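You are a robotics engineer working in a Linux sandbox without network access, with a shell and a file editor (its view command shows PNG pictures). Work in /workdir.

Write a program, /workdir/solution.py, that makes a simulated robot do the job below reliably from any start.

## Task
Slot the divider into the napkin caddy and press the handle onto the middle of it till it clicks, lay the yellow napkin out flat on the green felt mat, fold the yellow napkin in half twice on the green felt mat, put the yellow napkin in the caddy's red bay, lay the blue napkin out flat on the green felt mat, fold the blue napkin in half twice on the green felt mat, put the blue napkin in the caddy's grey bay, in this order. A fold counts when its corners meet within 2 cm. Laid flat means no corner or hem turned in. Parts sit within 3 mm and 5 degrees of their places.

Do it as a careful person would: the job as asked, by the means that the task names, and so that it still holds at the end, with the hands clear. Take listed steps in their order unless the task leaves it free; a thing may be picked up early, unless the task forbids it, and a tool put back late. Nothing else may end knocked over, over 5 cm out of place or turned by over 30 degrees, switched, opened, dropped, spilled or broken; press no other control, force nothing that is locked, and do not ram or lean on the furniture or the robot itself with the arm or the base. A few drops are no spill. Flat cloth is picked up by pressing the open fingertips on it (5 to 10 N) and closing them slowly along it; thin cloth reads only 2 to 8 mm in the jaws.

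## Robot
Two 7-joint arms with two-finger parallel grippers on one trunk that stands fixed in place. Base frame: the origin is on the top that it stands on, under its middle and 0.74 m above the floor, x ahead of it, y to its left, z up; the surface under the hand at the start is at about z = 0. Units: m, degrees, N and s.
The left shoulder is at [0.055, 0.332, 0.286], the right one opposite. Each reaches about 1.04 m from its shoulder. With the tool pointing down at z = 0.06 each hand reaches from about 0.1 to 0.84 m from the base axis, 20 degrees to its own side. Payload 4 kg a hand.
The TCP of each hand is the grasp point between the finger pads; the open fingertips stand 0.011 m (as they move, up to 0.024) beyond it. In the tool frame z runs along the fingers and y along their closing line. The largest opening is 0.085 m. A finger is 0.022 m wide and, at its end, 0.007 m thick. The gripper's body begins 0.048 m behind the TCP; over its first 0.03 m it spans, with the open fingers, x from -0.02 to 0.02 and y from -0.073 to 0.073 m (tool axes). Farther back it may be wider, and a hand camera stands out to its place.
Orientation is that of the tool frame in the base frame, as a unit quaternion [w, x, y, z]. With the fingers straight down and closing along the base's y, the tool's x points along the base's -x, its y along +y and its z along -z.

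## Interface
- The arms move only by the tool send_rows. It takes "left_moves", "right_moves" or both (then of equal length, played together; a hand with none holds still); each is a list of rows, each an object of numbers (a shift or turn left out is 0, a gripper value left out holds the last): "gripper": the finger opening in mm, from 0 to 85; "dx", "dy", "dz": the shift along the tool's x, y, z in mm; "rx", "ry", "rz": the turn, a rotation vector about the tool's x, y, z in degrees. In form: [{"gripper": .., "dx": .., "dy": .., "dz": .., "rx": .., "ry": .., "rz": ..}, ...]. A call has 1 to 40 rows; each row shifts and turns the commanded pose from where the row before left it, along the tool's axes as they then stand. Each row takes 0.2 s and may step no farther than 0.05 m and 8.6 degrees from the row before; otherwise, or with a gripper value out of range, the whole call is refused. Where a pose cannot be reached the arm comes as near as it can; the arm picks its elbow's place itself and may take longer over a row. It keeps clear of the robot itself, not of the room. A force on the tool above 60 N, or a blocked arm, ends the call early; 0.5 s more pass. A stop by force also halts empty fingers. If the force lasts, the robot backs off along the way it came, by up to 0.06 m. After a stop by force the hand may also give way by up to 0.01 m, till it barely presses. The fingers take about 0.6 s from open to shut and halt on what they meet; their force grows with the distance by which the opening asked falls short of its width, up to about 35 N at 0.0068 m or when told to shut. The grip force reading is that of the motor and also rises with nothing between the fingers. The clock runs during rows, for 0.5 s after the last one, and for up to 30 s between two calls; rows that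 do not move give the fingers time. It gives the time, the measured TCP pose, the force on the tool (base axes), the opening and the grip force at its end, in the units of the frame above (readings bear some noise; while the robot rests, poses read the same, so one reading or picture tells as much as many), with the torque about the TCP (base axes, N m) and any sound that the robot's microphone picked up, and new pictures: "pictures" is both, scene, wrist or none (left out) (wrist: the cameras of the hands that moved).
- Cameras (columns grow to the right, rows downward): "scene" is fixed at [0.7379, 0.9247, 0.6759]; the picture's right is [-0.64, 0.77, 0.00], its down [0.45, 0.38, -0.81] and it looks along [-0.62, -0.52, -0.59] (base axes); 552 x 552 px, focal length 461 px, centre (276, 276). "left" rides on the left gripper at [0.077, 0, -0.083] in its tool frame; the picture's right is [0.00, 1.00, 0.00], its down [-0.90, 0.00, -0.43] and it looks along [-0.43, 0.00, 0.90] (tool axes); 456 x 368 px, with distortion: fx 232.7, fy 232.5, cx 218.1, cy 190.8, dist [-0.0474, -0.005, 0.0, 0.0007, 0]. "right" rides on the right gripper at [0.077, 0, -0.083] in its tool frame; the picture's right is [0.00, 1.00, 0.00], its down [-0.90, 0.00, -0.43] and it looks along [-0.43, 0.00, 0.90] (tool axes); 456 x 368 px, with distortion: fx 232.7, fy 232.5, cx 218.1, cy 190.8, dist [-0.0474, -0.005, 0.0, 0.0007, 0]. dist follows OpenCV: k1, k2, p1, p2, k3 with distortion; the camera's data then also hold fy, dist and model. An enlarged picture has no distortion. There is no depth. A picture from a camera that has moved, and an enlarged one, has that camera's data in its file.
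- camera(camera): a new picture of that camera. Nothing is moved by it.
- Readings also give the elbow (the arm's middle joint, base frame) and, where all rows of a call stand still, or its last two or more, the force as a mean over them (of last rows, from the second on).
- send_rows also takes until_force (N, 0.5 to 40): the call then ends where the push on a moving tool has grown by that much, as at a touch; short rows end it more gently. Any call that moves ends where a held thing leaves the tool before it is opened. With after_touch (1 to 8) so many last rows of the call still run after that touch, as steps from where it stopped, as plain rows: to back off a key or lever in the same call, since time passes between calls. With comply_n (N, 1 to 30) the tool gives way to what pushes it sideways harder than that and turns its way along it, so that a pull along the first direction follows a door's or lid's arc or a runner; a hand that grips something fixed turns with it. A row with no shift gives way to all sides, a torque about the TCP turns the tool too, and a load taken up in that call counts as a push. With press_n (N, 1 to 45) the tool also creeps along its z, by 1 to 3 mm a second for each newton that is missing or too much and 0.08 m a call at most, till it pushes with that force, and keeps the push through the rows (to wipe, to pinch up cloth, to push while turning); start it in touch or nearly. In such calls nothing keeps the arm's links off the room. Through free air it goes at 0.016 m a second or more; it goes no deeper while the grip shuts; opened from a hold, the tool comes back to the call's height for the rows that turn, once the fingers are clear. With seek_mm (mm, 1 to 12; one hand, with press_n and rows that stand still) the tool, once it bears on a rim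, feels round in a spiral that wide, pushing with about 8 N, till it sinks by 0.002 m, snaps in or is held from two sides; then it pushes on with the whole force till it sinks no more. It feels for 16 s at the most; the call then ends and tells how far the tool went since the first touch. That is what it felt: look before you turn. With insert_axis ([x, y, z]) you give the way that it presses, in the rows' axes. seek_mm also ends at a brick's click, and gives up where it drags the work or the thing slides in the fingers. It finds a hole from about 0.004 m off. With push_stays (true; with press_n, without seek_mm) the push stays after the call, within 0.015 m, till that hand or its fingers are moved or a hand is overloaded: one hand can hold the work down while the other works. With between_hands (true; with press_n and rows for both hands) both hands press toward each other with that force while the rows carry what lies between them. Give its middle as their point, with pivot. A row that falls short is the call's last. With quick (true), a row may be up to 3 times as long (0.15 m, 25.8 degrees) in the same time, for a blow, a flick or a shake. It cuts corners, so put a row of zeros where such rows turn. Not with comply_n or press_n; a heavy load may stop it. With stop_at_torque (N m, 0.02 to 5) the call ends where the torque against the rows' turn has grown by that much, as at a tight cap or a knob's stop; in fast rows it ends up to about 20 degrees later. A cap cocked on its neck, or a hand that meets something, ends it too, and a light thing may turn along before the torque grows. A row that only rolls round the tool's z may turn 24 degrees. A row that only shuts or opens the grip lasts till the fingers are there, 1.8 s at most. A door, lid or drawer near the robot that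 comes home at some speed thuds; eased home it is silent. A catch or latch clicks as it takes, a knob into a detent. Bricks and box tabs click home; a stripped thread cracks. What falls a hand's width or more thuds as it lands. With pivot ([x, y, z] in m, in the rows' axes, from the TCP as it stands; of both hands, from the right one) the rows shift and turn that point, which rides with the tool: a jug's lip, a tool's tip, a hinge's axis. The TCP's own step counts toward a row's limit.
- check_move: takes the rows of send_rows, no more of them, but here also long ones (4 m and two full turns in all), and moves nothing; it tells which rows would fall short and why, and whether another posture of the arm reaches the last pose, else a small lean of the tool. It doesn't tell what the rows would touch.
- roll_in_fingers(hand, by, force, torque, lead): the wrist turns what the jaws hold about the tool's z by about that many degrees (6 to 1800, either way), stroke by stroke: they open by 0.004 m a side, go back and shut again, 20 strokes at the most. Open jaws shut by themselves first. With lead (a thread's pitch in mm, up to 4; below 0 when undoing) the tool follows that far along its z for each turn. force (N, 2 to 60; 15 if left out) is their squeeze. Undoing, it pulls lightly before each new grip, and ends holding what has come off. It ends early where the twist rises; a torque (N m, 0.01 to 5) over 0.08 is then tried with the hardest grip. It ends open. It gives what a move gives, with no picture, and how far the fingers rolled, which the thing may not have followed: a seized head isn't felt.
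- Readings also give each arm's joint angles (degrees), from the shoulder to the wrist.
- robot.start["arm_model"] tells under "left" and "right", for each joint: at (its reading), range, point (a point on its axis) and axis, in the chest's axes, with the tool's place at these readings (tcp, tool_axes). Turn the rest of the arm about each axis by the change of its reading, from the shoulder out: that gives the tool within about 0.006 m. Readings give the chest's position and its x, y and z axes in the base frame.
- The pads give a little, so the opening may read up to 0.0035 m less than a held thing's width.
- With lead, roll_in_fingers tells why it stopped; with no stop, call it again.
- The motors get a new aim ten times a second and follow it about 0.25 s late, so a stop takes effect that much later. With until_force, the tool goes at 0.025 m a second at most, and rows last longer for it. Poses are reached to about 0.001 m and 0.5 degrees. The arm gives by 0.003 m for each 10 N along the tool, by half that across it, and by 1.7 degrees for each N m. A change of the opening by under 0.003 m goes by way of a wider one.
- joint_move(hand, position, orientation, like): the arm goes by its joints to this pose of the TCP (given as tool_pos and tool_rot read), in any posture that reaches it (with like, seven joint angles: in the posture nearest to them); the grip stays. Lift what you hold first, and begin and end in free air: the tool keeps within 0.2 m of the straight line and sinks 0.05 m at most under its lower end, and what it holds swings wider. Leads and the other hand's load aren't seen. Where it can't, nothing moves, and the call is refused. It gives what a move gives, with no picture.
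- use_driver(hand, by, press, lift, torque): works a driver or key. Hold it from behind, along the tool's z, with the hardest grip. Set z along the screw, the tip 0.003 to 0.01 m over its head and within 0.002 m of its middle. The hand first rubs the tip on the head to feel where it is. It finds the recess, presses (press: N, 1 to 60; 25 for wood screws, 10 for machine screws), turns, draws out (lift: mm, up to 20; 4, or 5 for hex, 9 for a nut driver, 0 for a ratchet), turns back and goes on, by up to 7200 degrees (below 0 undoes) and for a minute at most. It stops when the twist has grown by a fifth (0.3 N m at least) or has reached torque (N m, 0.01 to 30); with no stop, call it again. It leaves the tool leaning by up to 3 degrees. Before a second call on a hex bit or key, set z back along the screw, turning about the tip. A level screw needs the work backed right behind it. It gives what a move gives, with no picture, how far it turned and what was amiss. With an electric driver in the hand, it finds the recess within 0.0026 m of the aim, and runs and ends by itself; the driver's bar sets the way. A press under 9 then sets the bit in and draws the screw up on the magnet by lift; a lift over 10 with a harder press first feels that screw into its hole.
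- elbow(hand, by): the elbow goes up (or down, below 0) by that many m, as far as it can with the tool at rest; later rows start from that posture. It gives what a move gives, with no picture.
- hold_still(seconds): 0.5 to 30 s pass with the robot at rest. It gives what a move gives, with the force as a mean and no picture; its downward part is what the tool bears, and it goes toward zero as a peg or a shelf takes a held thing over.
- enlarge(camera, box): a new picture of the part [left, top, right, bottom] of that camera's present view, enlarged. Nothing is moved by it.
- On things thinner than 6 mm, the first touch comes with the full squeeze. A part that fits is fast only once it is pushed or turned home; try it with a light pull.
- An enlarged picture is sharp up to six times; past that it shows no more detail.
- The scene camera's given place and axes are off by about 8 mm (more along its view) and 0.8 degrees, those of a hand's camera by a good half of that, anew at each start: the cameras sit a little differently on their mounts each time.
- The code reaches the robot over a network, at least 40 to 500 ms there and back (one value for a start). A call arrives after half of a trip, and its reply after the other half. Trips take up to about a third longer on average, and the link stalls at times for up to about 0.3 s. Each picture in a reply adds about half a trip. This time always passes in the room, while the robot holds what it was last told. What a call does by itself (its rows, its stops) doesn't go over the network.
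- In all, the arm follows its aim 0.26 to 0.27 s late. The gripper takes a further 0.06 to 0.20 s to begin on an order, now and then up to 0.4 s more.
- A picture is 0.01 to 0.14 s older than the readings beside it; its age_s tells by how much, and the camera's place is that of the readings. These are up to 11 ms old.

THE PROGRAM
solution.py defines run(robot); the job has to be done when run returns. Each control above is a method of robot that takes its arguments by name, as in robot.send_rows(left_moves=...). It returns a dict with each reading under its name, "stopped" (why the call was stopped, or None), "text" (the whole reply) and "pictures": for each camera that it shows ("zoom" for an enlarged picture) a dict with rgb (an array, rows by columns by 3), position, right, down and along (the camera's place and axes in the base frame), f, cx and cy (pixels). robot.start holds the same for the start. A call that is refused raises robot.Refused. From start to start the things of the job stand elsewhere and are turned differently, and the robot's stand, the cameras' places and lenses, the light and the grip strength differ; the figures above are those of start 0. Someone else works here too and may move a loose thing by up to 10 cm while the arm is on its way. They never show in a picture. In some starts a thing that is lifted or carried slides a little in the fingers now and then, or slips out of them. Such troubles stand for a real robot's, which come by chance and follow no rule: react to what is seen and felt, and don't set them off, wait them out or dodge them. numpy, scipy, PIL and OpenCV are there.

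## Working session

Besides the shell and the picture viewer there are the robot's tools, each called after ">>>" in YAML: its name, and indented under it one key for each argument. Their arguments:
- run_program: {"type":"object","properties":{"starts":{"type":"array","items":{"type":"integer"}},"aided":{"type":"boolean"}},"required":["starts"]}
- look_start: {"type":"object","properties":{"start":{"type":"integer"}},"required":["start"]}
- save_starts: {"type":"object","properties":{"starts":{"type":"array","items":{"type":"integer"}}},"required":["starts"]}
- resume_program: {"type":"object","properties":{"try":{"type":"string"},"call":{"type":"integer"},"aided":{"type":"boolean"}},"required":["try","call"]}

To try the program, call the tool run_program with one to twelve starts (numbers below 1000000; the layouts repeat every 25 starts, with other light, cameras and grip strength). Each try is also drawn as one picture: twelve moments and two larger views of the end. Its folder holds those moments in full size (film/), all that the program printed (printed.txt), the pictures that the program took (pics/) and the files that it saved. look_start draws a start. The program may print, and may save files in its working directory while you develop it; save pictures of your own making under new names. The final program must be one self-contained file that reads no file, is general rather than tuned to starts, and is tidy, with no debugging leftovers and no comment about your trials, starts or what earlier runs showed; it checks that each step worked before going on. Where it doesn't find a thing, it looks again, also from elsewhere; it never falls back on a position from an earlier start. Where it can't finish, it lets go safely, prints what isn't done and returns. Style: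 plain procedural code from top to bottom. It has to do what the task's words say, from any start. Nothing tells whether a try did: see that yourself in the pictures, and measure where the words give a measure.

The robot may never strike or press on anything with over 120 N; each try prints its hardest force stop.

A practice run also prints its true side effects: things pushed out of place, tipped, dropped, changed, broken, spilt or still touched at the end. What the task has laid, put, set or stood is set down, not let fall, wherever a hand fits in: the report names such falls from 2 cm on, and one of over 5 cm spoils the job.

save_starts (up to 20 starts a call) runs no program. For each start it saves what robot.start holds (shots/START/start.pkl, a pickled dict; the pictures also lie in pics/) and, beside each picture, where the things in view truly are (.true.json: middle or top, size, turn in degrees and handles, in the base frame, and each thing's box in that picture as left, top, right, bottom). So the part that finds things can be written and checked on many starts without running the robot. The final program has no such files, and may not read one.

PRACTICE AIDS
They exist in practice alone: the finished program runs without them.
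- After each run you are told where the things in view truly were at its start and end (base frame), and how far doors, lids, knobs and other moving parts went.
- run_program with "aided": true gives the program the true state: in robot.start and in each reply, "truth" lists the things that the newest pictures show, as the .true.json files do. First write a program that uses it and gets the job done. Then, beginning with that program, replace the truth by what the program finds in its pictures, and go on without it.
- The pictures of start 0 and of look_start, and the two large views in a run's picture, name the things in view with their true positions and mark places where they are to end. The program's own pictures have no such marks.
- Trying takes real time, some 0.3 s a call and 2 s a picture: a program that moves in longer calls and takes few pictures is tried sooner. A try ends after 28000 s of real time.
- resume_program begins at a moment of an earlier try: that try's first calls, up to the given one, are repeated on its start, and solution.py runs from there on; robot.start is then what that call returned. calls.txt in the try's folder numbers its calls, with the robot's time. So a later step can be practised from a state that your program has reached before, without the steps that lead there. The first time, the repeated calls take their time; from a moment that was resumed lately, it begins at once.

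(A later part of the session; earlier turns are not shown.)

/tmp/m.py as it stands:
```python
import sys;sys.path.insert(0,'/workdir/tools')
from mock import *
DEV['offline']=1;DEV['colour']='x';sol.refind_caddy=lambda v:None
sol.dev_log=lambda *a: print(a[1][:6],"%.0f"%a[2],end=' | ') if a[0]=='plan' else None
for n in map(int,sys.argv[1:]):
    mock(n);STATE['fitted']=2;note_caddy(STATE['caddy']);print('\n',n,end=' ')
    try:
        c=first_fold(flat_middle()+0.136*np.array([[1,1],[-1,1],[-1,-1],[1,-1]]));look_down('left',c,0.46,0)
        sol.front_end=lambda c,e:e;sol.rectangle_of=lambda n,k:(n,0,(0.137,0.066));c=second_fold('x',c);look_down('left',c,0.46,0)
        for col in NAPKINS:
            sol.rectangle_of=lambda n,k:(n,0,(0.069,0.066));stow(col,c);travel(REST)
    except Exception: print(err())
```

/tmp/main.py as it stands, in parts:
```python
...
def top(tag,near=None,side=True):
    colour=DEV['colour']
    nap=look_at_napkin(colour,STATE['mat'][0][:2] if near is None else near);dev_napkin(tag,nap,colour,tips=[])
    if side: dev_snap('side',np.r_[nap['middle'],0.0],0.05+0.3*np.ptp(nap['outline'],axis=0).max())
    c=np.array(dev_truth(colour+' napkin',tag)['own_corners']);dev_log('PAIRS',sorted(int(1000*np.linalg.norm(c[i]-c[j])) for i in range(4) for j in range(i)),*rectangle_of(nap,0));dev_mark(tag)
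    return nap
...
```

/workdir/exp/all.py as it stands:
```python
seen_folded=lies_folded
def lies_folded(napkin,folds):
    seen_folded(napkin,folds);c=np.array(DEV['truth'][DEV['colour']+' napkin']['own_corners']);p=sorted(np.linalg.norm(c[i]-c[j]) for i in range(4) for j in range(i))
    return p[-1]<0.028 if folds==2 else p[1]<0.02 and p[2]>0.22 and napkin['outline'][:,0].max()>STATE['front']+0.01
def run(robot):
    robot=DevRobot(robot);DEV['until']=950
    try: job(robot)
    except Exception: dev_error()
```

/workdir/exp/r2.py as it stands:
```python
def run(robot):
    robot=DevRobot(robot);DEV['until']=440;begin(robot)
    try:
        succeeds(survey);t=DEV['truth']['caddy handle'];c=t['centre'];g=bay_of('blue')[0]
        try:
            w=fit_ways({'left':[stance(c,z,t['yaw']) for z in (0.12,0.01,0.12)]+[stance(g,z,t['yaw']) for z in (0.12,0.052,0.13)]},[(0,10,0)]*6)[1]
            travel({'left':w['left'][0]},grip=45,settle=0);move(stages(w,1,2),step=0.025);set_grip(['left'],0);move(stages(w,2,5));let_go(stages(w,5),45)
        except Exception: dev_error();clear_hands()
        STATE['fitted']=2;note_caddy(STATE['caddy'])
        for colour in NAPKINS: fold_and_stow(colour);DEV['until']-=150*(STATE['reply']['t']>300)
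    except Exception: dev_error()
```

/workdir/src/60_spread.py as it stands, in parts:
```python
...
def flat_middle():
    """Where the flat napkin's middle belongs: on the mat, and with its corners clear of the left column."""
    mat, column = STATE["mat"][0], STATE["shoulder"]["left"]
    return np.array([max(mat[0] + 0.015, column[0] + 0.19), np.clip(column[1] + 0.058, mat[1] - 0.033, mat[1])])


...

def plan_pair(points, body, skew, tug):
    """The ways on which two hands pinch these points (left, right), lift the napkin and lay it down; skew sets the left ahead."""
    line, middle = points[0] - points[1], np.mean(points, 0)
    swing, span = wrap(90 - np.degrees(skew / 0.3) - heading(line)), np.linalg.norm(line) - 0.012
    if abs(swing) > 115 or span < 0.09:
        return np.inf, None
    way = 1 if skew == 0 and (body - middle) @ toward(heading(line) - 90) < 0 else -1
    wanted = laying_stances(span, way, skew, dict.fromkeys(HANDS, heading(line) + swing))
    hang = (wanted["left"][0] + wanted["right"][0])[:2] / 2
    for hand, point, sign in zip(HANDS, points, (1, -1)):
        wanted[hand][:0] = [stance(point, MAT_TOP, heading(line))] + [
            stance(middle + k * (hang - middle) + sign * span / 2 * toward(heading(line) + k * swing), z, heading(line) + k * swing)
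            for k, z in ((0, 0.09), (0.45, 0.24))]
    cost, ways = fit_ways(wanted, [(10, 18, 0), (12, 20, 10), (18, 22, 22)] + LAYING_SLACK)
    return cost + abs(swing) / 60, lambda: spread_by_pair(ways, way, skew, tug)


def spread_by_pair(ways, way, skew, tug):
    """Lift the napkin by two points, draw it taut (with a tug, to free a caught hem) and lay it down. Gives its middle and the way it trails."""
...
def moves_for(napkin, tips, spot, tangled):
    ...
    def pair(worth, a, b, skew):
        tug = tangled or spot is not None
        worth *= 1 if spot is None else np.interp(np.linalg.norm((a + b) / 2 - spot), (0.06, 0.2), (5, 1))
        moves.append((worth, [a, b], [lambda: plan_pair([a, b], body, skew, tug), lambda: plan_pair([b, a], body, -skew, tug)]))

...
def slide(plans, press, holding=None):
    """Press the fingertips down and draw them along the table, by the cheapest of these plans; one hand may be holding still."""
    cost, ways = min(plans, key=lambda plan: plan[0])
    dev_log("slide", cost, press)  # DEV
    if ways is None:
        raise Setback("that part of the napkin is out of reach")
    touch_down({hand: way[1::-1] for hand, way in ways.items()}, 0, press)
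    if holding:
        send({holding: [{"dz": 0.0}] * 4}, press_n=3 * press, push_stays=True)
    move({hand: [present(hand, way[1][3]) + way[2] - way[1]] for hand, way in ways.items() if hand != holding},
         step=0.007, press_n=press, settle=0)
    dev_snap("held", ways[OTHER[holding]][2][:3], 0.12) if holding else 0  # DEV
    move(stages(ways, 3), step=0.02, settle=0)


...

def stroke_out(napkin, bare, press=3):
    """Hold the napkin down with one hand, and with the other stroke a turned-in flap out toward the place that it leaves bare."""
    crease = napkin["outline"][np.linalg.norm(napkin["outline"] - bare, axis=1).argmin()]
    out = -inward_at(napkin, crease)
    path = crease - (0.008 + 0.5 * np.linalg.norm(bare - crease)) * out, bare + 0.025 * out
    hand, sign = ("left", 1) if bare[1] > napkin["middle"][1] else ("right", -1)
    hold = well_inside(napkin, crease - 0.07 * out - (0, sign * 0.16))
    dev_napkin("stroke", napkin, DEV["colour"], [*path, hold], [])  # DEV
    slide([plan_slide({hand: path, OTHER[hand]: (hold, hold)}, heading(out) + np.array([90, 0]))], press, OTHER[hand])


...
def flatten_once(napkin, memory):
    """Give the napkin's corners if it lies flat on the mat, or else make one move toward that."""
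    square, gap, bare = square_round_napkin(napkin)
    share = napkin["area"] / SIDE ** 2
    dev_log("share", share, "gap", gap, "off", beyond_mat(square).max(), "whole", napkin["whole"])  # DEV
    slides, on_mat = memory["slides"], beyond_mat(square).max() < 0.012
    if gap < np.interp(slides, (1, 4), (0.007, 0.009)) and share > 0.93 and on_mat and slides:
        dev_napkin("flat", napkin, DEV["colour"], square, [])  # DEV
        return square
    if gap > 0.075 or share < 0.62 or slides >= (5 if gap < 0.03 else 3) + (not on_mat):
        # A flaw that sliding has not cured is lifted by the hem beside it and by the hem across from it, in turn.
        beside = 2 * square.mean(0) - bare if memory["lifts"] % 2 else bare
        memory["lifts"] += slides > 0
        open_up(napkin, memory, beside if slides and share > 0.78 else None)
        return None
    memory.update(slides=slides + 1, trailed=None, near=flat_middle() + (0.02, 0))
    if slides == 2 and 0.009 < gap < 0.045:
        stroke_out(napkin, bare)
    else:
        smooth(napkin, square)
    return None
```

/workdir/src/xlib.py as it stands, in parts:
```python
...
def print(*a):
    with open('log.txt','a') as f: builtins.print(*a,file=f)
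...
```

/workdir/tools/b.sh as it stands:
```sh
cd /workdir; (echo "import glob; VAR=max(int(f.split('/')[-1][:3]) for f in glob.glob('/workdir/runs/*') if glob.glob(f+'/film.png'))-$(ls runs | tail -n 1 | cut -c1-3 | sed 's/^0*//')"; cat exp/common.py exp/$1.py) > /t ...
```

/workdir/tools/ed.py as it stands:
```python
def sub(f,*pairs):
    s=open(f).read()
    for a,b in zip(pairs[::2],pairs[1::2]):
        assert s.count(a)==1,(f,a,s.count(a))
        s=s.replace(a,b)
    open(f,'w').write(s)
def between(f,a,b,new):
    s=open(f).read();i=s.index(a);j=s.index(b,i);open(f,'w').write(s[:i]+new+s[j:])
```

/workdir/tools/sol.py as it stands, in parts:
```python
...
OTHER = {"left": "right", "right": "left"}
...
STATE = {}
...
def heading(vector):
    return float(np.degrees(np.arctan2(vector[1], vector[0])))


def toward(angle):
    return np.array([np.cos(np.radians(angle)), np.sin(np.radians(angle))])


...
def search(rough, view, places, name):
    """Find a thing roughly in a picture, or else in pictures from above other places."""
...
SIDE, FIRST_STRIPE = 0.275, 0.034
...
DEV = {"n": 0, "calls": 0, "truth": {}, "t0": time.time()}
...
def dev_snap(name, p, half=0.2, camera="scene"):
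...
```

View /workdir/view/a.png

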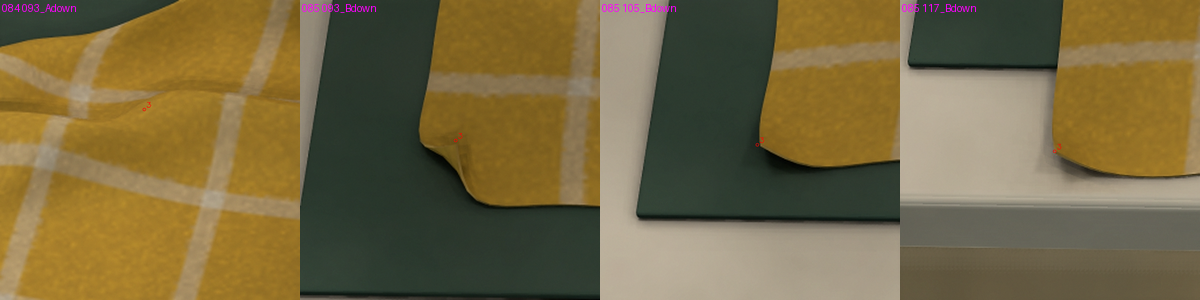

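```bash
cd /workdir && cat > /tmp/st3.py <<'EOF'
import re,glob,numpy as np,sys
S=[]
for r in sorted(sum([glob.glob('/workdir/runs/%s*'%a) for a in sys.argv[1:]],[])):
    out=[]
    for l in open(r+'/log.txt'):
        m=re.search(r'\[(\d+) .*share (\S+) gap (\S+) off (\S+)',l)
        if m:
            out.append('%d'%(float(m.group(3))*1000)+'o'*(float(m.group(4))>0.012));n=int(m.group(1))
            for k,c in (('stroke','K'),('pick','P'),('flat','F')):
                if glob.glob(r+'/d/%03d_%s.png'%(n,k)): out.append(c)
            if out[-1] in 'PF':
                if 'K' in out or len(out)>4: S.append(r[-3:]+': '+' '.join(out))
                out=[]
    if 'K' in out: S.append(r[-3:]+': '+' '.join(out))
print(' | '.join(S))
EOF
python3 /tmp/st3.py 071 072 073 074 075
```

```text
600: 16o 12 6o 4 F | 600: 16o 9 11o K 9o 9 11o 5 F | 601: 35 19o 22 K 20 8o 5 F | 603: 22o 9 9o K 7o 5 F | 604: 28o 18o 15 K 14 17o 16 P | 604: 18 21o 18 K 18 17o 19 P | 604: 19o 16 25o K 22o 12 | 605: 22o 9 10o K 7o 5o 5 F | 605: 28o 13o 8o 9 8o 7 F | 609: 35o 12 9o K 6o 5 F | 611: 45o 17 19o K 17 18o 17 P | 611: 21o 17 18o K 17o 17o 16 P | 613: 22o 15 14o K 8o 6 F | 613: 20o 9 8o 9 8o 8 F | 618: 27o 9 9o K 4o 8 F | 618: 23o 11 12o K 6o 4 F | 619: 21o 10 6o 4 F | 624: 25o 11 6o 4 F | 624: 21o 15 19o K 20 9o 5 F | 616: 27o 22o 22o K 21o 6o 4 F | 702: 27o 13 11o K 6o 7 F | 704: 18o 19 17o K 15o 15 16o 16 P | 707: 70o 23 18o K 14o 15 16o 14 P | 709: 22o 12o 6o 4 F | 710: 56o 42 34o K 42o 39o P | 713: 33o 24 20o K 16o 8 F | 718: 23o 10 12o K 8o 6o 9o 7 F | 806: 29o 12 7o 5 F | 808: 39 19o 16 K 15 18o 16 P | 808: 18o 17 17o K 16o 17 17o 16 P | 811: 47o 43o 42o K 41o 41o P | 811: 40o 40o 39 K | 814: 20o 9 10o K 5o 6 F | 815: 20o 10 9o K 6o 5 F | 817: 23o 9 10o K 4o 3 F | 819: 27o 12 8o 6 F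 | 820: 12o 9 9o K 7o 8 F | 822: 32o 12 11o K 13o 6 F | 823: 21o 9 10o K 9o 4 F | 900: 38o 11 6o 4 F | 902: 60o 13 10o K 7o 8 F | 903: 21o 9o 8o 6 F | 905: 27o 13 10o K 7o 6o 6 F | 909: 29o 11o 10o K 6o 4 F | 910: 29o 10 11o K 9o | 911: 64o 49o 43o K 43o 10o 5 F | 916: 39o 8 10o K | 921: 20o 7 11o K 7o 5 F | 929: 41o 8 10o K 4o 3 F | 931: 36o 17 17o K 16 16 17o 16 P | 931: 18o 16 17o K | 932: 15o 12 8o 9 6o 3 F | 937: 66o 24o 17o K 15o 17o 16 P | 937: 22o 17 18o K 16o 18o 16 P | 939: 46o 8 8o 7 F | 940: 18o 9 7o 4 F | 945: 21o 16 7o 12 5o 5 F
```

```bash
cd /workdir && cat > /tmp/e.py <<'EOF'
import sys; sys.path.insert(0,'tools')
from ed import *
f='src/60_spread.py'
sub(f,'''def plan_pair(points, body, skew, tug):
    """The ways on which two hands pinch these points (left, right), lift the napkin and lay it down; skew sets the left ahead."""
''','''def plan_pair(points, body, skew, flawed):
    """The ways on which two hands pinch these points (left, right), lift the napkin and lay it down; skew sets the left ahead.

    A flawed napkin is turned over, so that what was tucked under comes to lie on top.
    """
''','''    way = 1 if skew == 0 and (body - middle) @ toward(heading(line) - 90) < 0 else -1
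''','''    by_front = (body - middle) @ toward(heading(line) - 90) < 0
    way = 1 if skew == 0 and by_front != flawed else -1
''','lambda: spread_by_pair(ways, way, skew, tug)','lambda: spread_by_pair(ways, way, skew, flawed)',
'tug = tangled or spot is not None','flawed = tangled or spot is not None',
'[lambda: plan_pair([a, b], body, skew, tug), lambda: plan_pair([b, a], body, -skew, tug)]','[lambda: plan_pair([a, b], body, skew, flawed), lambda: plan_pair([b, a], body, -skew, flawed)]',
'def stroke_out(napkin, bare, press=3):','def stroke_out(napkin, bare):','], press, OTHER[hand])','], 3, OTHER[hand])',
'''    dev_snap("held", ways[OTHER[holding]][2][:3], 0.12) if holding else 0  # DEV
''','',
'''slides >= (5 if gap < 0.03 else 3) + (not on_mat):''','''slides >= (6 if gap < 0.012 else 5 if gap < 0.045 else 3) + (not on_mat):''',
'''    if slides == 2 and 0.009 < gap < 0.045:
        stroke_out(napkin, bare)
''','''    if slides in (2, 3) and 0.009 < gap < 0.045 and flat_middle()[0] - SIDE / 2 + 0.012 < bare[0] < STATE["front"] - 0.016:
        memory["slides"] = 4
        stroke_out(napkin, bare)
''')
EOF
python3 /tmp/e.py; sed -i '1,4d' exp/all.py; cat exp/all.py; python3 tools/build.py lib;  python3 /tmp/m.py 0 5; echo; sed -i "s/DEV\['until'\]=440/DEV['until']=470/" exp/r2.py; bash tools/b.sh r2
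```

```text
def run(robot):
    robot=DevRobot(robot);DEV['until']=950
    try: job(robot)
    except Exception: dev_error()

 0 first_ 3 | lift_f 0 | ways_a 0 | ways_a 0 | plan_s 3 | push_t 0 | lift_f 0 | plan_s 3 | plan_s 0 | push_t 0 | lift_f 0 | plan_s 0 | 
 5 first_ 8 | lift_f 0 | ways_a 0 | ways_a 0 | plan_s 0 | push_t 1 | lift_f 2 | plan_s 0 | plan_s 1 | push_t 1 | lift_f 2 | plan_s 1 | 
04:30:36
```

>>> run_program:
  starts: [962,963,964,965,966,967,968,969,970,971,972,973]
  aided: true

```text
start 962: the program ran to its end; ended at 432 s after 171 calls; force stops 0; side effects: none; picture: runs/086_start962/film.png
truly, at the start (base frame, m): napkin caddy middle [0.124, 0.73, 0.02], turned -82.0 degrees; caddy divider middle [0.208, 0.742, 0.044], turned -82.0 degrees; caddy handle middle [0.034, 0.718, 0.017], turned -72.0 degrees; yellow napkin middle [0.323, 0.159, 0.018], its own corners [[0.341, 0.05, 0.006], [0.364, 0.141, 0.001], [0.237, 0.251, 0.004], [0.269, 0.116, 0.001]], 27% lying open; green felt mat top [0.2, 0.425, 0.003], turned 90.0 degrees; caddy's red bay top [0.034, 0.718, 0.006], turned -82.0 degrees; blue napkin middle [0.039, 0.126, 0.015], its own corners [[0.047, 0.109, 0.004], [-0.054, 0.132, 0.023], [-0.053, 0.214, 0.001], [0.138, 0.17, 0.001]], 37% lying open; caddy's grey bay top [0.213, 0.743, 0.006], turned -82.0 degrees; teal sock middle [0.22, -0.06, 0.004], its own corners (two of the hem, then the upper outer ends) [[0.363, -0.092, 0.005], [0.226, 0.006, 0.005], [0.069, -0.072, 0.006], [0.097, -0.122, 0.007]], the middle of its top edge [0.249, -0.064, 0.001], 100% lying open; teal sock middle [0.22, -0.165, 0.004], its own corners (two of the hem, then the upper outer ends) [[0.363, -0.197, 0.005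], [0.226, -0.099, 0.005], [0.069, -0.177, 0.006], [0.097, -0.227, 0.007]], the middle of its top edge [0.249, -0.169, 0.001], 100% lying open
truly, at the end (base frame, m): napkin caddy middle [0.124, 0.73, 0.02], turned -82.0 degrees; caddy divider middle [0.208, 0.742, 0.044], turned -82.0 degrees; caddy handle middle [0.214, 0.743, 0.058], turned -72.0 degrees; yellow napkin middle [0.029, 0.718, 0.009], its own corners [[-0.043, 0.774, 0.009], [-0.038, 0.776, 0.011], [-0.044, 0.764, 0.012], [-0.042, 0.769, 0.007]], 27% lying open; green felt mat top [0.2, 0.425, 0.003], turned 90.0 degrees; caddy's red bay top [0.034, 0.718, 0.006], turned -82.0 degrees; blue napkin middle [0.039, 0.126, 0.015], its own corners [[0.047, 0.109, 0.004], [-0.054, 0.132, 0.023], [-0.053, 0.214, 0.001], [0.138, 0.17, 0.001]], 37% lying open; caddy's grey bay top [0.213, 0.743, 0.006], turned -82.0 degrees; teal sock middle [0.22, -0.06, 0.004], its own corners (two of the hem, then the upper outer ends) [[0.363, -0.092, 0.005], [0.226, 0.006, 0.005], [0.069, -0.072, 0.006], [0.097, -0.122, 0.007]], the middle of its top edge [0.249, -0.064, 0.001], 100% lying open; teal sock middle [0.22, -0.165, 0.004], its own corners (two of the hem, then the upper outer ends) [[0.363, -0.197, 0.005], [0.226, -0.099, 0.005], [0.069, -0.177, 0.006], [0.097, -0.227, 0.007]], the middle of its top edge [0.249, -0.169, 0.001], 100% lying open

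start 963: the program ran to its end; ended at 493 s after 178 calls; force stops 0; side effects: none; picture: runs/086_start963/film.png
truly, at the start (base frame, m): napkin caddy middle [0.215, 0.676, 0.02], turned 89.0 degrees; caddy divider middle [0.13, 0.677, 0.044], turned 89.0 degrees; caddy handle middle [0.305, 0.675, 0.017], turned 99.0 degrees; yellow napkin middle [0.362, 0.095, 0.017], its own corners [[0.347, 0.001, 0.003], [0.403, 0.069, 0.001], [0.3, 0.187, 0.005], [0.307, 0.047, 0.001]], 28% lying open; green felt mat top [0.25, 0.375, 0.003], turned 90.0 degrees; caddy's red bay top [0.305, 0.675, 0.006], turned 89.0 degrees; blue napkin middle [0.129, 0.114, 0.015], its own corners [[0.131, 0.057, 0.001], [0.037, 0.125, 0.001], [0.091, 0.262, 0.004], [0.218, 0.125, 0.001]], 41% lying open; caddy's grey bay top [0.124, 0.677, 0.006], turned 89.0 degrees; teal sock middle [0.27, -0.11, 0.004], its own corners (two of the hem, then the upper outer ends) [[0.413, -0.142, 0.005], [0.276, -0.044, 0.005], [0.119, -0.122, 0.006], [0.147, -0.172, 0.007]], the middle of its top edge [0.299, -0.114, 0.001], 100% lying open; teal sock middle [0.27, -0.215, 0.004], its own corners (two of the hem, then the upper outer ends) [[0.413, -0.247, 0.005], [0.276, -0.149, 0.005], [0.119, -0.227, 0.006], [0.147, -0.277, 0.007]], the middle of its top edge [0.299, -0.219, 0.001], 100% lying open
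truly, at the end (base frame, m): napkin caddy middle [0.215, 0.676, 0.02], turned 89.0 degrees; caddy divider middle [0.13, 0.677, 0.044], turned 89.0 degrees; caddy handle middle [0.123, 0.678, 0.058], turned 99.0 degrees; yellow napkin middle [0.266, 0.374, 0.004], its own corners [[0.401, 0.236, 0.004], [0.139, 0.251, 0.015], [0.132, 0.513, 0.016], [0.406, 0.511, 0.012]], 100% lying open; green felt mat top [0.25, 0.375, 0.003], turned 90.0 degrees; caddy's red bay top [0.305, 0.675, 0.006], turned 89.0 degrees; blue napkin middle [0.129, 0.114, 0.015], its own corners [[0.131, 0.057, 0.001], [0.037, 0.125, 0.001], [0.087, 0.26, 0.004], [0.218, 0.125, 0.001]], 41% lying open; caddy's grey bay top [0.124, 0.677, 0.006], turned 89.0 degrees; teal sock middle [0.27, -0.11, 0.004], its own corners (two of the hem, then the upper outer ends) [[0.413, -0.142, 0.005], [0.276, -0.044, 0.005], [0.119, -0.122, 0.006], [0.147, -0.172, 0.007]], the middle of its top edge [0.299, -0.114, 0.001], 100% lying open; teal sock middle [0.27, -0.215, 0.004], its own corners (two of the hem, then the upper outer ends) [[0.413, -0.247, 0.005], [0.276, -0.149, 0.005], [0.119, -0.227, 0.006], [0.147, -0.277, 0.007]], the middle of its top edge [0.299, -0.219, 0.001], 100% lying open

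start 964: the program ran to its end; ended at 435 s after 168 calls; force stops 0; side effects: none; picture: runs/086_start964/film.png
truly, at the start (base frame, m): napkin caddy middle [0.24, 0.678, 0.02], turned 88.0 degrees; caddy divider middle [0.155, 0.682, 0.044], turned 88.0 degrees; caddy handle middle [0.33, 0.674, 0.017], turned 98.0 degrees; yellow napkin middle [0.382, 0.142, 0.016], its own corners [[0.432, 0.046, 0.001], [0.454, 0.121, 0.001], [0.273, 0.188, 0.015], [0.352, 0.093, 0.001]], 33% lying open; green felt mat top [0.25, 0.375, 0.003], turned 90.0 degrees; caddy's red bay top [0.33, 0.674, 0.006], turned 88.0 degrees; blue napkin middle [0.139, 0.054, 0.017], its own corners [[0.152, 0.021, 0.001], [0.065, 0.094, 0.012], [0.071, 0.16, 0.001], [0.255, 0.074, 0.001]], 38% lying open; caddy's grey bay top [0.149, 0.682, 0.006], turned 88.0 degrees; teal sock middle [0.27, -0.11, 0.004], its own corners (two of the hem, then the upper outer ends) [[0.413, -0.142, 0.005], [0.276, -0.044, 0.005], [0.119, -0.122, 0.006], [0.147, -0.172, 0.007]], the middle of its top edge [0.299, -0.114, 0.001], 100% lying open; teal sock middle [0.27, -0.215, 0.004], its own corners (two of the hem, then the upper outer ends) [[0.413, -0.247, 0.005], [0.276, -0.149, 0.005], [0.119, -0.227, 0.006], [0.147, -0.277, 0.007]], the middle of its top edge [0.299, -0.219, 0.001], 100% lying open
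truly, at the end (base frame, m): napkin caddy middle [0.24, 0.678, 0.02], turned 88.0 degrees; caddy divider middle [0.155, 0.682, 0.044], turned 88.0 degrees; caddy handle middle [0.15, 0.681, 0.058], turned 98.0 degrees; yellow napkin middle [0.333, 0.682, 0.013], its own corners [[0.29, 0.758, 0.007], [0.287, 0.757, 0.007], [0.282, 0.754, 0.007], [0.284, 0.746, 0.007]], 25% lying open; green felt mat top [0.25, 0.375, 0.003], turned 90.0 degrees; caddy's red bay top [0.33, 0.674, 0.006], turned 88.0 degrees; blue napkin middle [0.14, 0.054, 0.016], its own corners [[0.152, 0.021, 0.001], [0.065, 0.094, 0.012], [0.071, 0.16, 0.001], [0.255, 0.075, 0.001]], 38% lying open; caddy's grey bay top [0.149, 0.682, 0.006], turned 88.0 degrees; teal sock middle [0.27, -0.11, 0.004], its own corners (two of the hem, then the upper outer ends) [[0.413, -0.142, 0.005], [0.276, -0.044, 0.005], [0.119, -0.122, 0.006], [0.147, -0.172, 0.007]], the middle of its top edge [0.299, -0.114, 0.001], 100% lying open; teal sock middle [0.27, -0.215, 0.004], its own corners (two of the hem, then the upper outer ends) [[0.413, -0.247, 0.005], [0.276, -0.149, 0.005], [0.119, -0.227, 0.006], [0.147, -0.277, 0.007]], the middle of its top edge [0.299, -0.219, 0.001], 100% lying open

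start 965: the program ran to its end; ended at 448 s after 170 calls; force stops 0; side effects: none; picture: runs/086_start965/film.png
truly, at the start (base frame, m): napkin caddy middle [0.231, 0.672, 0.02], turned 90.0 degrees; caddy divider middle [0.146, 0.672, 0.044], turned 90.0 degrees; caddy handle middle [0.321, 0.672, 0.017], turned 100.0 degrees; yellow napkin middle [0.356, 0.083, 0.016], its own corners [[0.363, -0.022, 0.001], [0.411, 0.061, 0.001], [0.266, 0.169, 0.006], [0.32, 0.014, 0.001]], 32% lying open; green felt mat top [0.25, 0.375, 0.003], turned 90.0 degrees; caddy's red bay top [0.322, 0.672, 0.006], turned 90.0 degrees; blue napkin middle [0.126, 0.089, 0.017], its own corners [[0.127, 0.08, 0.002], [0.053, 0.146, 0.001], [0.076, 0.19, 0.001], [0.228, 0.107, 0.001]], 32% lying open; caddy's grey bay top [0.14, 0.672, 0.006], turned 90.0 degrees; teal sock middle [0.27, -0.11, 0.004], its own corners (two of the hem, then the upper outer ends) [[0.413, -0.142, 0.005], [0.276, -0.044, 0.005], [0.119, -0.122, 0.006], [0.147, -0.172, 0.007]], the middle of its top edge [0.299, -0.114, 0.001], 100% lying open; teal sock middle [0.27, -0.215, 0.004], its own corners (two of the hem, then the upper outer ends) [[0.413, -0.247, 0.005], [0.276, -0.149, 0.005], [0.119, -0.227, 0.006], [0.147, -0.277, 0.007]], the middle of its top edge [0.299, -0.219, 0.001], 100% lying open
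truly, at the end (base frame, m): napkin caddy middle [0.231, 0.672, 0.02], turned 90.0 degrees; caddy divider middle [0.146, 0.672, 0.044], turned 90.0 degrees; caddy handle middle [0.14, 0.671, 0.058], turned 100.0 degrees; yellow napkin middle [0.32, 0.668, 0.011], its own corners [[0.262, 0.732, 0.007], [0.271, 0.74, 0.007], [0.261, 0.74, 0.007], [0.254, 0.732, 0.013]], 27% lying open; green felt mat top [0.25, 0.375, 0.003], turned 90.0 degrees; caddy's red bay top [0.322, 0.672, 0.006], turned 90.0 degrees; blue napkin middle [0.126, 0.089, 0.017], its own corners [[0.127, 0.08, 0.002], [0.053, 0.146, 0.001], [0.076, 0.19, 0.001], [0.228, 0.107, 0.001]], 32% lying open; caddy's grey bay top [0.14, 0.672, 0.006], turned 90.0 degrees; teal sock middle [0.27, -0.11, 0.004], its own corners (two of the hem, then the upper outer ends) [[0.413, -0.142, 0.005], [0.276, -0.044, 0.005], [0.119, -0.122, 0.006], [0.147, -0.172, 0.007]], the middle of its top edge [0.299, -0.114, 0.001], 100% lying open; teal sock middle [0.27, -0.215, 0.004], its own corners (two of the hem, then the upper outer ends) [[0.413, -0.247, 0.005], [0.276, -0.149, 0.005], [0.119, -0.227, 0.006], [0.147, -0.277, 0.007]], the middle of its top edge [0.299, -0.219, 0.001], 100% lying open

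start 966: the program ran to its end; ended at 502 s after 192 calls; force stops 0; side effects: none; picture: runs/086_start966/film.png
truly, at the start (base frame, m): napkin caddy middle [0.214, 0.732, 0.02], turned 92.0 degrees; caddy divider middle [0.129, 0.728, 0.044], turned 92.0 degrees; caddy handle middle [0.304, 0.735, 0.017], turned 102.0 degrees; yellow napkin middle [0.355, 0.188, 0.02], its own corners [[0.348, 0.092, 0.001], [0.389, 0.167, 0.001], [0.298, 0.295, 0.006], [0.302, 0.163, 0.001]], 28% lying open; green felt mat top [0.2, 0.425, 0.003], turned 90.0 degrees; caddy's red bay top [0.304, 0.735, 0.006], turned 92.0 degrees; blue napkin middle [0.05, 0.134, 0.016], its own corners [[0.041, 0.103, 0.006], [-0.016, 0.195, 0.001], [0.003, 0.248, 0.001], [0.139, 0.153, 0.001]], 36% lying open; caddy's grey bay top [0.123, 0.728, 0.006], turned 92.0 degrees; teal sock middle [0.22, -0.06, 0.004], its own corners (two of the hem, then the upper outer ends) [[0.363, -0.092, 0.005], [0.226, 0.006, 0.005], [0.069, -0.072, 0.006], [0.097, -0.122, 0.007]], the middle of its top edge [0.249, -0.064, 0.001], 100% lying open; teal sock middle [0.22, -0.165, 0.004], its own corners (two of the hem, then the upper outer ends) [[0.363, -0.197, 0.005], [0.226, -0.099, 0.005], [0.069, -0.177, 0.006], [0.097, -0.227, 0.007]], the middle of its top edge [0.249, -0.169, 0.001], 100% lying open
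truly, at the end (base frame, m): napkin caddy middle [0.214, 0.732, 0.02], turned 92.0 degrees; caddy divider middle [0.129, 0.728, 0.044], turned 92.0 degrees; caddy handle middle [0.124, 0.729, 0.058], turned 102.0 degrees; yellow napkin middle [0.303, 0.738, 0.009], its own corners [[0.241, 0.802, 0.007], [0.238, 0.794, 0.024], [0.245, 0.803, 0.008], [0.242, 0.804, 0.007]], 28% lying open; green felt mat top [0.2, 0.425, 0.003], turned 90.0 degrees; caddy's red bay top [0.304, 0.735, 0.006], turned 92.0 degrees; blue napkin middle [0.05, 0.134, 0.016], its own corners [[0.041, 0.103, 0.006], [-0.016, 0.195, 0.001], [0.003, 0.248, 0.001], [0.139, 0.153, 0.001]], 36% lying open; caddy's grey bay top [0.123, 0.728, 0.006], turned 92.0 degrees; teal sock middle [0.22, -0.06, 0.004], its own corners (two of the hem, then the upper outer ends) [[0.363, -0.092, 0.005], [0.226, 0.006, 0.005], [0.069, -0.072, 0.006], [0.097, -0.122, 0.007]], the middle of its top edge [0.249, -0.064, 0.001], 100% lying open; teal sock middle [0.22, -0.165, 0.004], its own corners (two of the hem, then the upper outer ends) [[0.363, -0.197, 0.005], [0.226, -0.099, 0.005], [0.069, -0.177, 0.006], [0.097, -0.227, 0.007]], the middle of its top edge [0.249, -0.169, 0.001], 100% lying open

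start 967: the program ran to its end; ended at 538 s after 202 calls; force stops 0; side effects: none; picture: runs/086_start967/film.png
truly, at the start (base frame, m): napkin caddy middle [0.259, 0.669, 0.02], turned 92.0 degrees; caddy divider middle [0.174, 0.666, 0.044], turned 92.0 degrees; caddy handle middle [0.349, 0.672, 0.017], turned 102.0 degrees; yellow napkin middle [0.403, 0.111, 0.018], its own corners [[0.413, 0.015, 0.001], [0.472, 0.099, 0.001], [0.304, 0.193, 0.005], [0.344, 0.067, 0.004]], 27% lying open; green felt mat top [0.25, 0.375, 0.003], turned 90.0 degrees; caddy's red bay top [0.35, 0.672, 0.006], turned 92.0 degrees; blue napkin middle [0.121, 0.068, 0.016], its own corners [[0.118, 0.039, 0.001], [0.037, 0.103, 0.014], [0.082, 0.188, 0.001], [0.235, 0.071, 0.001]], 37% lying open; caddy's grey bay top [0.169, 0.666, 0.006], turned 92.0 degrees; teal sock middle [0.27, -0.11, 0.004], its own corners (two of the hem, then the upper outer ends) [[0.413, -0.142, 0.005], [0.276, -0.044, 0.005], [0.119, -0.122, 0.006], [0.147, -0.172, 0.007]], the middle of its top edge [0.299, -0.114, 0.001], 100% lying open; teal sock middle [0.27, -0.215, 0.004], its own corners (two of the hem, then the upper outer ends) [[0.413, -0.247, 0.005], [0.276, -0.149, 0.005], [0.119, -0.227, 0.006], [0.147, -0.277, 0.007]], the middle of its top edge [0.299, -0.219, 0.001], 100% lying open
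truly, at the end (base frame, m): napkin caddy middle [0.259, 0.669, 0.02], turned 92.0 degrees; caddy divider middle [0.174, 0.666, 0.044], turned 92.0 degrees; caddy handle middle [0.168, 0.663, 0.058], turned 102.0 degrees; yellow napkin middle [0.356, 0.68, 0.014], its own corners [[0.298, 0.744, 0.02], [0.289, 0.738, 0.026], [0.301, 0.728, 0.007], [0.304, 0.744, 0.015]], 25% lying open; green felt mat top [0.25, 0.375, 0.003], turned 90.0 degrees; caddy's red bay top [0.35, 0.672, 0.006], turned 92.0 degrees; blue napkin middle [0.121, 0.068, 0.016], its own corners [[0.118, 0.039, 0.001], [0.037, 0.103, 0.014], [0.082, 0.188, 0.001], [0.235, 0.071, 0.001]], 37% lying open; caddy's grey bay top [0.169, 0.666, 0.006], turned 92.0 degrees; teal sock middle [0.27, -0.11, 0.004], its own corners (two of the hem, then the upper outer ends) [[0.413, -0.142, 0.005], [0.276, -0.044, 0.005], [0.119, -0.122, 0.006], [0.147, -0.172, 0.007]], the middle of its top edge [0.299, -0.114, 0.001], 100% lying open; teal sock middle [0.27, -0.215, 0.004], its own corners (two of the hem, then the upper outer ends) [[0.413, -0.247, 0.005], [0.276, -0.149, 0.005], [0.119, -0.227, 0.006], [0.147, -0.277, 0.007]], the middle of its top edge [0.299, -0.219, 0.001], 100% lying open
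Setback: the left hand has no cloth

start 968: the program ran to its end; ended at 490 s after 181 calls; force stops 0; side effects: none; picture: runs/086_start968/film.png
truly, at the start (base frame, m): napkin caddy middle [0.218, 0.711, 0.02], turned 90.0 degrees; caddy divider middle [0.133, 0.711, 0.044], turned 90.0 degrees; caddy handle middle [0.308, 0.711, 0.017], turned 100.0 degrees; yellow napkin middle [0.39, 0.143, 0.016], its own corners [[0.397, 0.05, 0.001], [0.466, 0.134, 0.001], [0.295, 0.218, 0.003], [0.326, 0.094, 0.001]], 32% lying open; green felt mat top [0.25, 0.425, 0.003], turned 90.0 degrees; caddy's red bay top [0.309, 0.711, 0.006], turned 90.0 degrees; blue napkin middle [0.151, 0.125, 0.019], its own corners [[0.159, 0.061, 0.001], [0.057, 0.135, 0.002], [0.085, 0.235, 0.006], [0.233, 0.148, 0.001]], 33% lying open; caddy's grey bay top [0.128, 0.711, 0.006], turned 90.0 degrees; teal sock middle [0.27, -0.06, 0.004], its own corners (two of the hem, then the upper outer ends) [[0.413, -0.092, 0.005], [0.276, 0.006, 0.005], [0.119, -0.072, 0.006], [0.147, -0.122, 0.007]], the middle of its top edge [0.299, -0.064, 0.001], 100% lying open; teal sock middle [0.27, -0.165, 0.004], its own corners (two of the hem, then the upper outer ends) [[0.413, -0.197, 0.005], [0.276, -0.099, 0.005], [0.119, -0.177, 0.006], [0.147, -0.227, 0.007]], the middle of its top edge [0.299, -0.169, 0.001], 100% lying open
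truly, at the end (base frame, m): napkin caddy middle [0.218, 0.711, 0.02], turned 90.0 degrees; caddy divider middle [0.133, 0.711, 0.044], turned 90.0 degrees; caddy handle middle [0.128, 0.712, 0.058], turned 100.0 degrees; yellow napkin middle [0.328, 0.421, 0.013], its own corners [[0.309, 0.522, 0.005], [0.314, 0.409, 0.004], [0.32, 0.287, 0.004], [0.379, 0.299, 0.006]], 34% lying open; green felt mat top [0.25, 0.425, 0.003], turned 90.0 degrees; caddy's red bay top [0.309, 0.711, 0.006], turned 90.0 degrees; blue napkin middle [0.151, 0.125, 0.019], its own corners [[0.159, 0.061, 0.001], [0.057, 0.135, 0.002], [0.085, 0.235, 0.006], [0.233, 0.148, 0.001]], 33% lying open; caddy's grey bay top [0.128, 0.711, 0.006], turned 90.0 degrees; teal sock middle [0.27, -0.06, 0.004], its own corners (two of the hem, then the upper outer ends) [[0.413, -0.092, 0.005], [0.276, 0.006, 0.005], [0.119, -0.072, 0.006], [0.147, -0.122, 0.007]], the middle of its top edge [0.299, -0.064, 0.001], 100% lying open; teal sock middle [0.27, -0.165, 0.004], its own corners (two of the hem, then the upper outer ends) [[0.413, -0.197, 0.005], [0.276, -0.099, 0.005], [0.119, -0.177, 0.006], [0.147, -0.227, 0.007]], the middle of its top edge [0.299, -0.169, 0.001], 100% lying open
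Setback: the right hand has no cloth

start 969: the program ran to its end; ended at 352 s after 149 calls; force stops 0; side effects: none; picture: runs/086_start969/film.png
truly, at the start (base frame, m): napkin caddy middle [0.18, 0.725, 0.02], turned 94.0 degrees; caddy divider middle [0.095, 0.72, 0.044], turned 94.0 degrees; caddy handle middle [0.27, 0.731, 0.017], turned 104.0 degrees; yellow napkin middle [0.334, 0.145, 0.018], its own corners [[0.347, 0.042, 0.001], [0.384, 0.124, 0.001], [0.259, 0.236, 0.004], [0.288, 0.112, 0.001]], 32% lying open; green felt mat top [0.2, 0.425, 0.003], turned 90.0 degrees; caddy's red bay top [0.27, 0.731, 0.006], turned 94.0 degrees; blue napkin middle [0.054, 0.13, 0.017], its own corners [[0.047, 0.086, 0.004], [-0.024, 0.167, 0.014], [-0.01, 0.245, 0.001], [0.138, 0.134, 0.002]], 36% lying open; caddy's grey bay top [0.089, 0.719, 0.006], turned 94.0 degrees; teal sock middle [0.22, -0.06, 0.004], its own corners (two of the hem, then the upper outer ends) [[0.363, -0.092, 0.005], [0.226, 0.006, 0.005], [0.069, -0.072, 0.006], [0.097, -0.122, 0.007]], the middle of its top edge [0.249, -0.064, 0.001], 100% lying open; teal sock middle [0.22, -0.165, 0.004], its own corners (two of the hem, then the upper outer ends) [[0.363, -0.197, 0.005], [0.226, -0.099, 0.005], [0.069, -0.177, 0.006], [0.097, -0.227, 0.007]], the middle of its top edge [0.249, -0.169, 0.001], 100% lying open
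truly, at the end (base frame, m): napkin caddy middle [0.18, 0.725, 0.02], turned 94.0 degrees; caddy divider middle [0.095, 0.72, 0.044], turned 94.0 degrees; caddy handle middle [0.088, 0.72, 0.058], turned 104.0 degrees; yellow napkin middle [0.266, 0.731, 0.009], its own corners [[0.195, 0.79, 0.011], [0.201, 0.79, 0.007], [0.201, 0.794, 0.009], [0.2, 0.792, 0.009]], 27% lying open; green felt mat top [0.2, 0.425, 0.003], turned 90.0 degrees; caddy's red bay top [0.27, 0.731, 0.006], turned 94.0 degrees; blue napkin middle [0.054, 0.13, 0.017], its own corners [[0.047, 0.086, 0.004], [-0.024, 0.167, 0.014], [-0.01, 0.245, 0.001], [0.138, 0.134, 0.002]], 36% lying open; caddy's grey bay top [0.089, 0.719, 0.006], turned 94.0 degrees; teal sock middle [0.22, -0.06, 0.004], its own corners (two of the hem, then the upper outer ends) [[0.363, -0.092, 0.005], [0.226, 0.006, 0.005], [0.069, -0.072, 0.006], [0.097, -0.122, 0.007]], the middle of its top edge [0.249, -0.064, 0.001], 100% lying open; teal sock middle [0.22, -0.165, 0.004], its own corners (two of the hem, then the upper outer ends) [[0.363, -0.197, 0.005], [0.226, -0.099, 0.005], [0.069, -0.177, 0.006], [0.097, -0.227, 0.007]], the middle of its top edge [0.249, -0.169, 0.001], 100% lying open

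start 970: the program ran to its end; ended at 425 s after 171 calls; force stops 0; side effects: none; picture: runs/086_start970/film.png
truly, at the start (base frame, m): napkin caddy middle [0.25, 0.679, 0.02], turned 93.0 degrees; caddy divider middle [0.165, 0.675, 0.044], turned 93.0 degrees; caddy handle middle [0.34, 0.683, 0.017], turned 103.0 degrees; yellow napkin middle [0.385, 0.081, 0.018], its own corners [[0.376, -0.02, 0.001], [0.412, 0.059, 0.002], [0.328, 0.189, 0.006], [0.335, 0.058, 0.001]], 28% lying open; green felt mat top [0.25, 0.375, 0.003], turned 90.0 degrees; caddy's red bay top [0.341, 0.683, 0.006], turned 93.0 degrees; blue napkin middle [0.122, 0.086, 0.015], its own corners [[0.109, 0.03, 0.001], [0.031, 0.125, 0.001], [0.068, 0.18, 0.003], [0.192, 0.112, 0.001]], 38% lying open; caddy's grey bay top [0.16, 0.675, 0.006], turned 93.0 degrees; teal sock middle [0.27, -0.11, 0.004], its own corners (two of the hem, then the upper outer ends) [[0.413, -0.142, 0.005], [0.276, -0.044, 0.005], [0.119, -0.122, 0.006], [0.147, -0.172, 0.007]], the middle of its top edge [0.299, -0.114, 0.001], 100% lying open; teal sock middle [0.27, -0.215, 0.004], its own corners (two of the hem, then the upper outer ends) [[0.413, -0.247, 0.005], [0.276, -0.149, 0.005], [0.119, -0.227, 0.006], [0.147, -0.277, 0.007]], the middle of its top edge [0.299, -0.219, 0.001], 100% lying open
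truly, at the end (base frame, m): napkin caddy middle [0.25, 0.679, 0.02], turned 93.0 degrees; caddy divider middle [0.165, 0.675, 0.044], turned 93.0 degrees; caddy handle middle [0.158, 0.674, 0.058], turned 103.0 degrees; yellow napkin middle [0.338, 0.679, 0.01], its own corners [[0.286, 0.751, 0.007], [0.275, 0.735, 0.007], [0.279, 0.752, 0.015], [0.28, 0.75, 0.007]], 26% lying open; green felt mat top [0.25, 0.375, 0.003], turned 90.0 degrees; caddy's red bay top [0.341, 0.683, 0.006], turned 93.0 degrees; blue napkin middle [0.122, 0.086, 0.015], its own corners [[0.109, 0.03, 0.001], [0.031, 0.125, 0.001], [0.068, 0.18, 0.003], [0.192, 0.112, 0.001]], 38% lying open; caddy's grey bay top [0.16, 0.675, 0.006], turned 93.0 degrees; teal sock middle [0.27, -0.11, 0.004], its own corners (two of the hem, then the upper outer ends) [[0.413, -0.142, 0.005], [0.276, -0.044, 0.005], [0.119, -0.122, 0.006], [0.147, -0.172, 0.007]], the middle of its top edge [0.299, -0.114, 0.001], 100% lying open; teal sock middle [0.27, -0.215, 0.004], its own corners (two of the hem, then the upper outer ends) [[0.413, -0.247, 0.005], [0.276, -0.149, 0.005], [0.119, -0.227, 0.006], [0.147, -0.277, 0.007]], the middle of its top edge [0.299, -0.219, 0.001], 100% lying open

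start 971: the program ran to its end; ended at 497 s after 181 calls; force stops 0; side effects: none; picture: runs/086_start971/film.png
truly, at the start (base frame, m): napkin caddy middle [0.238, 0.724, 0.02], turned 91.0 degrees; caddy divider middle [0.153, 0.722, 0.044], turned 91.0 degrees; caddy handle middle [0.328, 0.725, 0.017], turned 101.0 degrees; yellow napkin middle [0.391, 0.218, 0.02], its own corners [[0.366, 0.123, 0.001], [0.416, 0.196, 0.001], [0.331, 0.312, 0.006], [0.36, 0.178, 0.001]], 26% lying open; green felt mat top [0.25, 0.425, 0.003], turned 90.0 degrees; caddy's red bay top [0.328, 0.725, 0.006], turned 91.0 degrees; blue napkin middle [0.153, 0.113, 0.017], its own corners [[0.162, 0.085, 0.004], [0.069, 0.114, 0.029], [0.079, 0.203, 0.001], [0.251, 0.147, 0.001]], 33% lying open; caddy's grey bay top [0.147, 0.722, 0.006], turned 91.0 degrees; teal sock middle [0.27, -0.06, 0.004], its own corners (two of the hem, then the upper outer ends) [[0.413, -0.092, 0.005], [0.276, 0.006, 0.005], [0.119, -0.072, 0.006], [0.147, -0.122, 0.007]], the middle of its top edge [0.299, -0.064, 0.001], 100% lying open; teal sock middle [0.27, -0.165, 0.004], its own corners (two of the hem, then the upper outer ends) [[0.413, -0.197, 0.005], [0.276, -0.099, 0.005], [0.119, -0.177, 0.006], [0.147, -0.227, 0.007]], the middle of its top edge [0.299, -0.169, 0.001], 100% lying open
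truly, at the end (base frame, m): napkin caddy middle [0.238, 0.724, 0.02], turned 91.0 degrees; caddy divider middle [0.153, 0.722, 0.044], turned 91.0 degrees; caddy handle middle [0.148, 0.723, 0.058], turned 101.0 degrees; yellow napkin middle [0.357, 0.375, 0.005], its own corners [[0.211, 0.497, 0.01], [0.469, 0.521, 0.001], [0.436, 0.256, 0.003], [0.245, 0.224, 0.002]], 88% lying open; green felt mat top [0.25, 0.425, 0.003], turned 90.0 degrees; caddy's red bay top [0.328, 0.725, 0.006], turned 91.0 degrees; blue napkin middle [0.153, 0.113, 0.017], its own corners [[0.162, 0.085, 0.004], [0.069, 0.114, 0.029], [0.08, 0.204, 0.001], [0.252, 0.146, 0.001]], 33% lying open; teal sock middle [0.27, -0.06, 0.004], its own corners (two of the hem, then the upper outer ends) [[0.413, -0.092, 0.005], [0.276, 0.006, 0.005], [0.119, -0.072, 0.006], [0.147, -0.122, 0.007]], the middle of its top edge [0.299, -0.064, 0.001], 100% lying open; teal sock middle [0.27, -0.165, 0.004], its own corners (two of the hem, then the upper outer ends) [[0.413, -0.197, 0.005], [0.276, -0.099, 0.005], [0.119, -0.177, 0.006], [0.147, -0.227, 0.007]], the middle of its top edge [0.299, -0.169, 0.001], 100% lying open

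start 972: the program ran to its end; ended at 477 s after 184 calls; force stops 0; side effects: none; picture: runs/086_start972/film.png
truly, at the start (base frame, m): napkin caddy middle [0.171, 0.723, 0.02], turned 90.0 degrees; caddy divider middle [0.086, 0.723, 0.044], turned 90.0 degrees; caddy handle middle [0.261, 0.723, 0.017], turned 100.0 degrees; yellow napkin middle [0.316, 0.193, 0.02], its own corners [[0.322, 0.101, 0.001], [0.343, 0.192, 0.006], [0.232, 0.282, 0.006], [0.284, 0.13, 0.001]], 29% lying open; green felt mat top [0.2, 0.425, 0.003], turned 90.0 degrees; caddy's red bay top [0.262, 0.723, 0.006], turned 90.0 degrees; blue napkin middle [0.102, 0.104, 0.015], its own corners [[0.112, 0.046, 0.001], [0.019, 0.137, 0.006], [0.027, 0.21, 0.006], [0.207, 0.11, 0.001]], 41% lying open; caddy's grey bay top [0.081, 0.723, 0.006], turned 90.0 degrees; teal sock middle [0.22, -0.06, 0.004], its own corners (two of the hem, then the upper outer ends) [[0.363, -0.092, 0.005], [0.226, 0.006, 0.005], [0.069, -0.072, 0.006], [0.097, -0.122, 0.007]], the middle of its top edge [0.249, -0.064, 0.001], 100% lying open; teal sock middle [0.22, -0.165, 0.004], its own corners (two of the hem, then the upper outer ends) [[0.363, -0.197, 0.005], [0.226, -0.099, 0.005], [0.069, -0.177, 0.006], [0.097, -0.227, 0.007]], the middle of its top edge [0.249, -0.169, 0.001], 100% lying open
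truly, at the end (base frame, m): napkin caddy middle [0.171, 0.723, 0.02], turned 90.0 degrees; caddy divider middle [0.086, 0.723, 0.044], turned 90.0 degrees; caddy handle middle [0.08, 0.721, 0.058], turned 100.0 degrees; yellow napkin middle [0.252, 0.391, 0.004], its own corners [[0.117, 0.254, 0.014], [0.112, 0.527, 0.011], [0.389, 0.526, 0.004], [0.38, 0.264, 0.016]], 99% lying open; green felt mat top [0.2, 0.425, 0.003], turned 90.0 degrees; caddy's red bay top [0.262, 0.723, 0.006], turned 90.0 degrees; blue napkin middle [0.102, 0.104, 0.015], its own corners [[0.112, 0.046, 0.001], [0.019, 0.137, 0.006], [0.027, 0.21, 0.006], [0.207, 0.11, 0.001]], 41% lying open; caddy's grey bay top [0.081, 0.723, 0.006], turned 90.0 degrees; teal sock middle [0.22, -0.06, 0.004], its own corners (two of the hem, then the upper outer ends) [[0.363, -0.092, 0.005], [0.226, 0.006, 0.005], [0.069, -0.072, 0.006], [0.097, -0.122, 0.007]], the middle of its top edge [0.249, -0.064, 0.001], 100% lying open; teal sock middle [0.22, -0.165, 0.004], its own corners (two of the hem, then the upper outer ends) [[0.363, -0.197, 0.005], [0.226, -0.099, 0.005], [0.069, -0.177, 0.006], [0.097, -0.227, 0.007]], the middle of its top edge [0.249, -0.169, 0.001], 100% lying open
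Setback: the right hand has no cloth

start 973: the program ran to its end; ended at 494 s after 197 calls; force stops 0; side effects: none; picture: runs/086_start973/film.png
truly, at the start (base frame, m): napkin caddy middle [0.179, 0.733, 0.02], turned 89.0 degrees; caddy divider middle [0.094, 0.735, 0.044], turned 89.0 degrees; caddy handle middle [0.269, 0.731, 0.017], turned 99.0 degrees; yellow napkin middle [0.332, 0.228, 0.018], its own corners [[0.328, 0.128, 0.002], [0.365, 0.202, 0.001], [0.273, 0.337, 0.007], [0.279, 0.2, 0.001]], 31% lying open; green felt mat top [0.2, 0.425, 0.003], turned 90.0 degrees; caddy's red bay top [0.27, 0.731, 0.006], turned 89.0 degrees; blue napkin middle [0.065, 0.148, 0.016], its own corners [[0.068, 0.134, 0.001], [-0.012, 0.195, 0.02], [0.013, 0.252, 0.003], [0.176, 0.157, 0.001]], 36% lying open; caddy's grey bay top [0.089, 0.735, 0.006], turned 89.0 degrees; teal sock middle [0.22, -0.06, 0.004], its own corners (two of the hem, then the upper outer ends) [[0.363, -0.092, 0.005], [0.226, 0.006, 0.005], [0.069, -0.072, 0.006], [0.097, -0.122, 0.007]], the middle of its top edge [0.249, -0.064, 0.001], 100% lying open; teal sock middle [0.22, -0.165, 0.004], its own corners (two of the hem, then the upper outer ends) [[0.363, -0.197, 0.005], [0.226, -0.099, 0.005], [0.069, -0.177, 0.006], [0.097, -0.227, 0.007]], the middle of its top edge [0.249, -0.169, 0.001], 100% lying open
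truly, at the end (base frame, m): napkin caddy middle [0.179, 0.733, 0.02], turned 89.0 degrees; caddy divider middle [0.094, 0.735, 0.044], turned 89.0 degrees; caddy handle middle [0.088, 0.736, 0.058], turned 99.0 degrees; yellow napkin middle [0.267, 0.739, 0.01], its own corners [[0.221, 0.814, 0.017], [0.215, 0.81, 0.019], [0.225, 0.811, 0.008], [0.226, 0.811, 0.009]], 26% lying open; green felt mat top [0.2, 0.425, 0.003], turned 90.0 degrees; caddy's red bay top [0.27, 0.731, 0.006], turned 89.0 degrees; blue napkin middle [0.065, 0.148, 0.016], its own corners [[0.068, 0.134, 0.001], [-0.012, 0.195, 0.02], [0.013, 0.252, 0.003], [0.176, 0.157, 0.001]], 36% lying open; caddy's grey bay top [0.089, 0.735, 0.006], turned 89.0 degrees; teal sock middle [0.22, -0.06, 0.004], its own corners (two of the hem, then the upper outer ends) [[0.363, -0.092, 0.005], [0.226, 0.006, 0.005], [0.069, -0.072, 0.006], [0.097, -0.122, 0.007]], the middle of its top edge [0.249, -0.064, 0.001], 100% lying open; teal sock middle [0.22, -0.165, 0.004], its own corners (two of the hem, then the upper outer ends) [[0.363, -0.197, 0.005], [0.226, -0.099, 0.005], [0.069, -0.177, 0.006], [0.097, -0.227, 0.007]], the middle of its top edge [0.249, -0.169, 0.001], 100% lying open
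```

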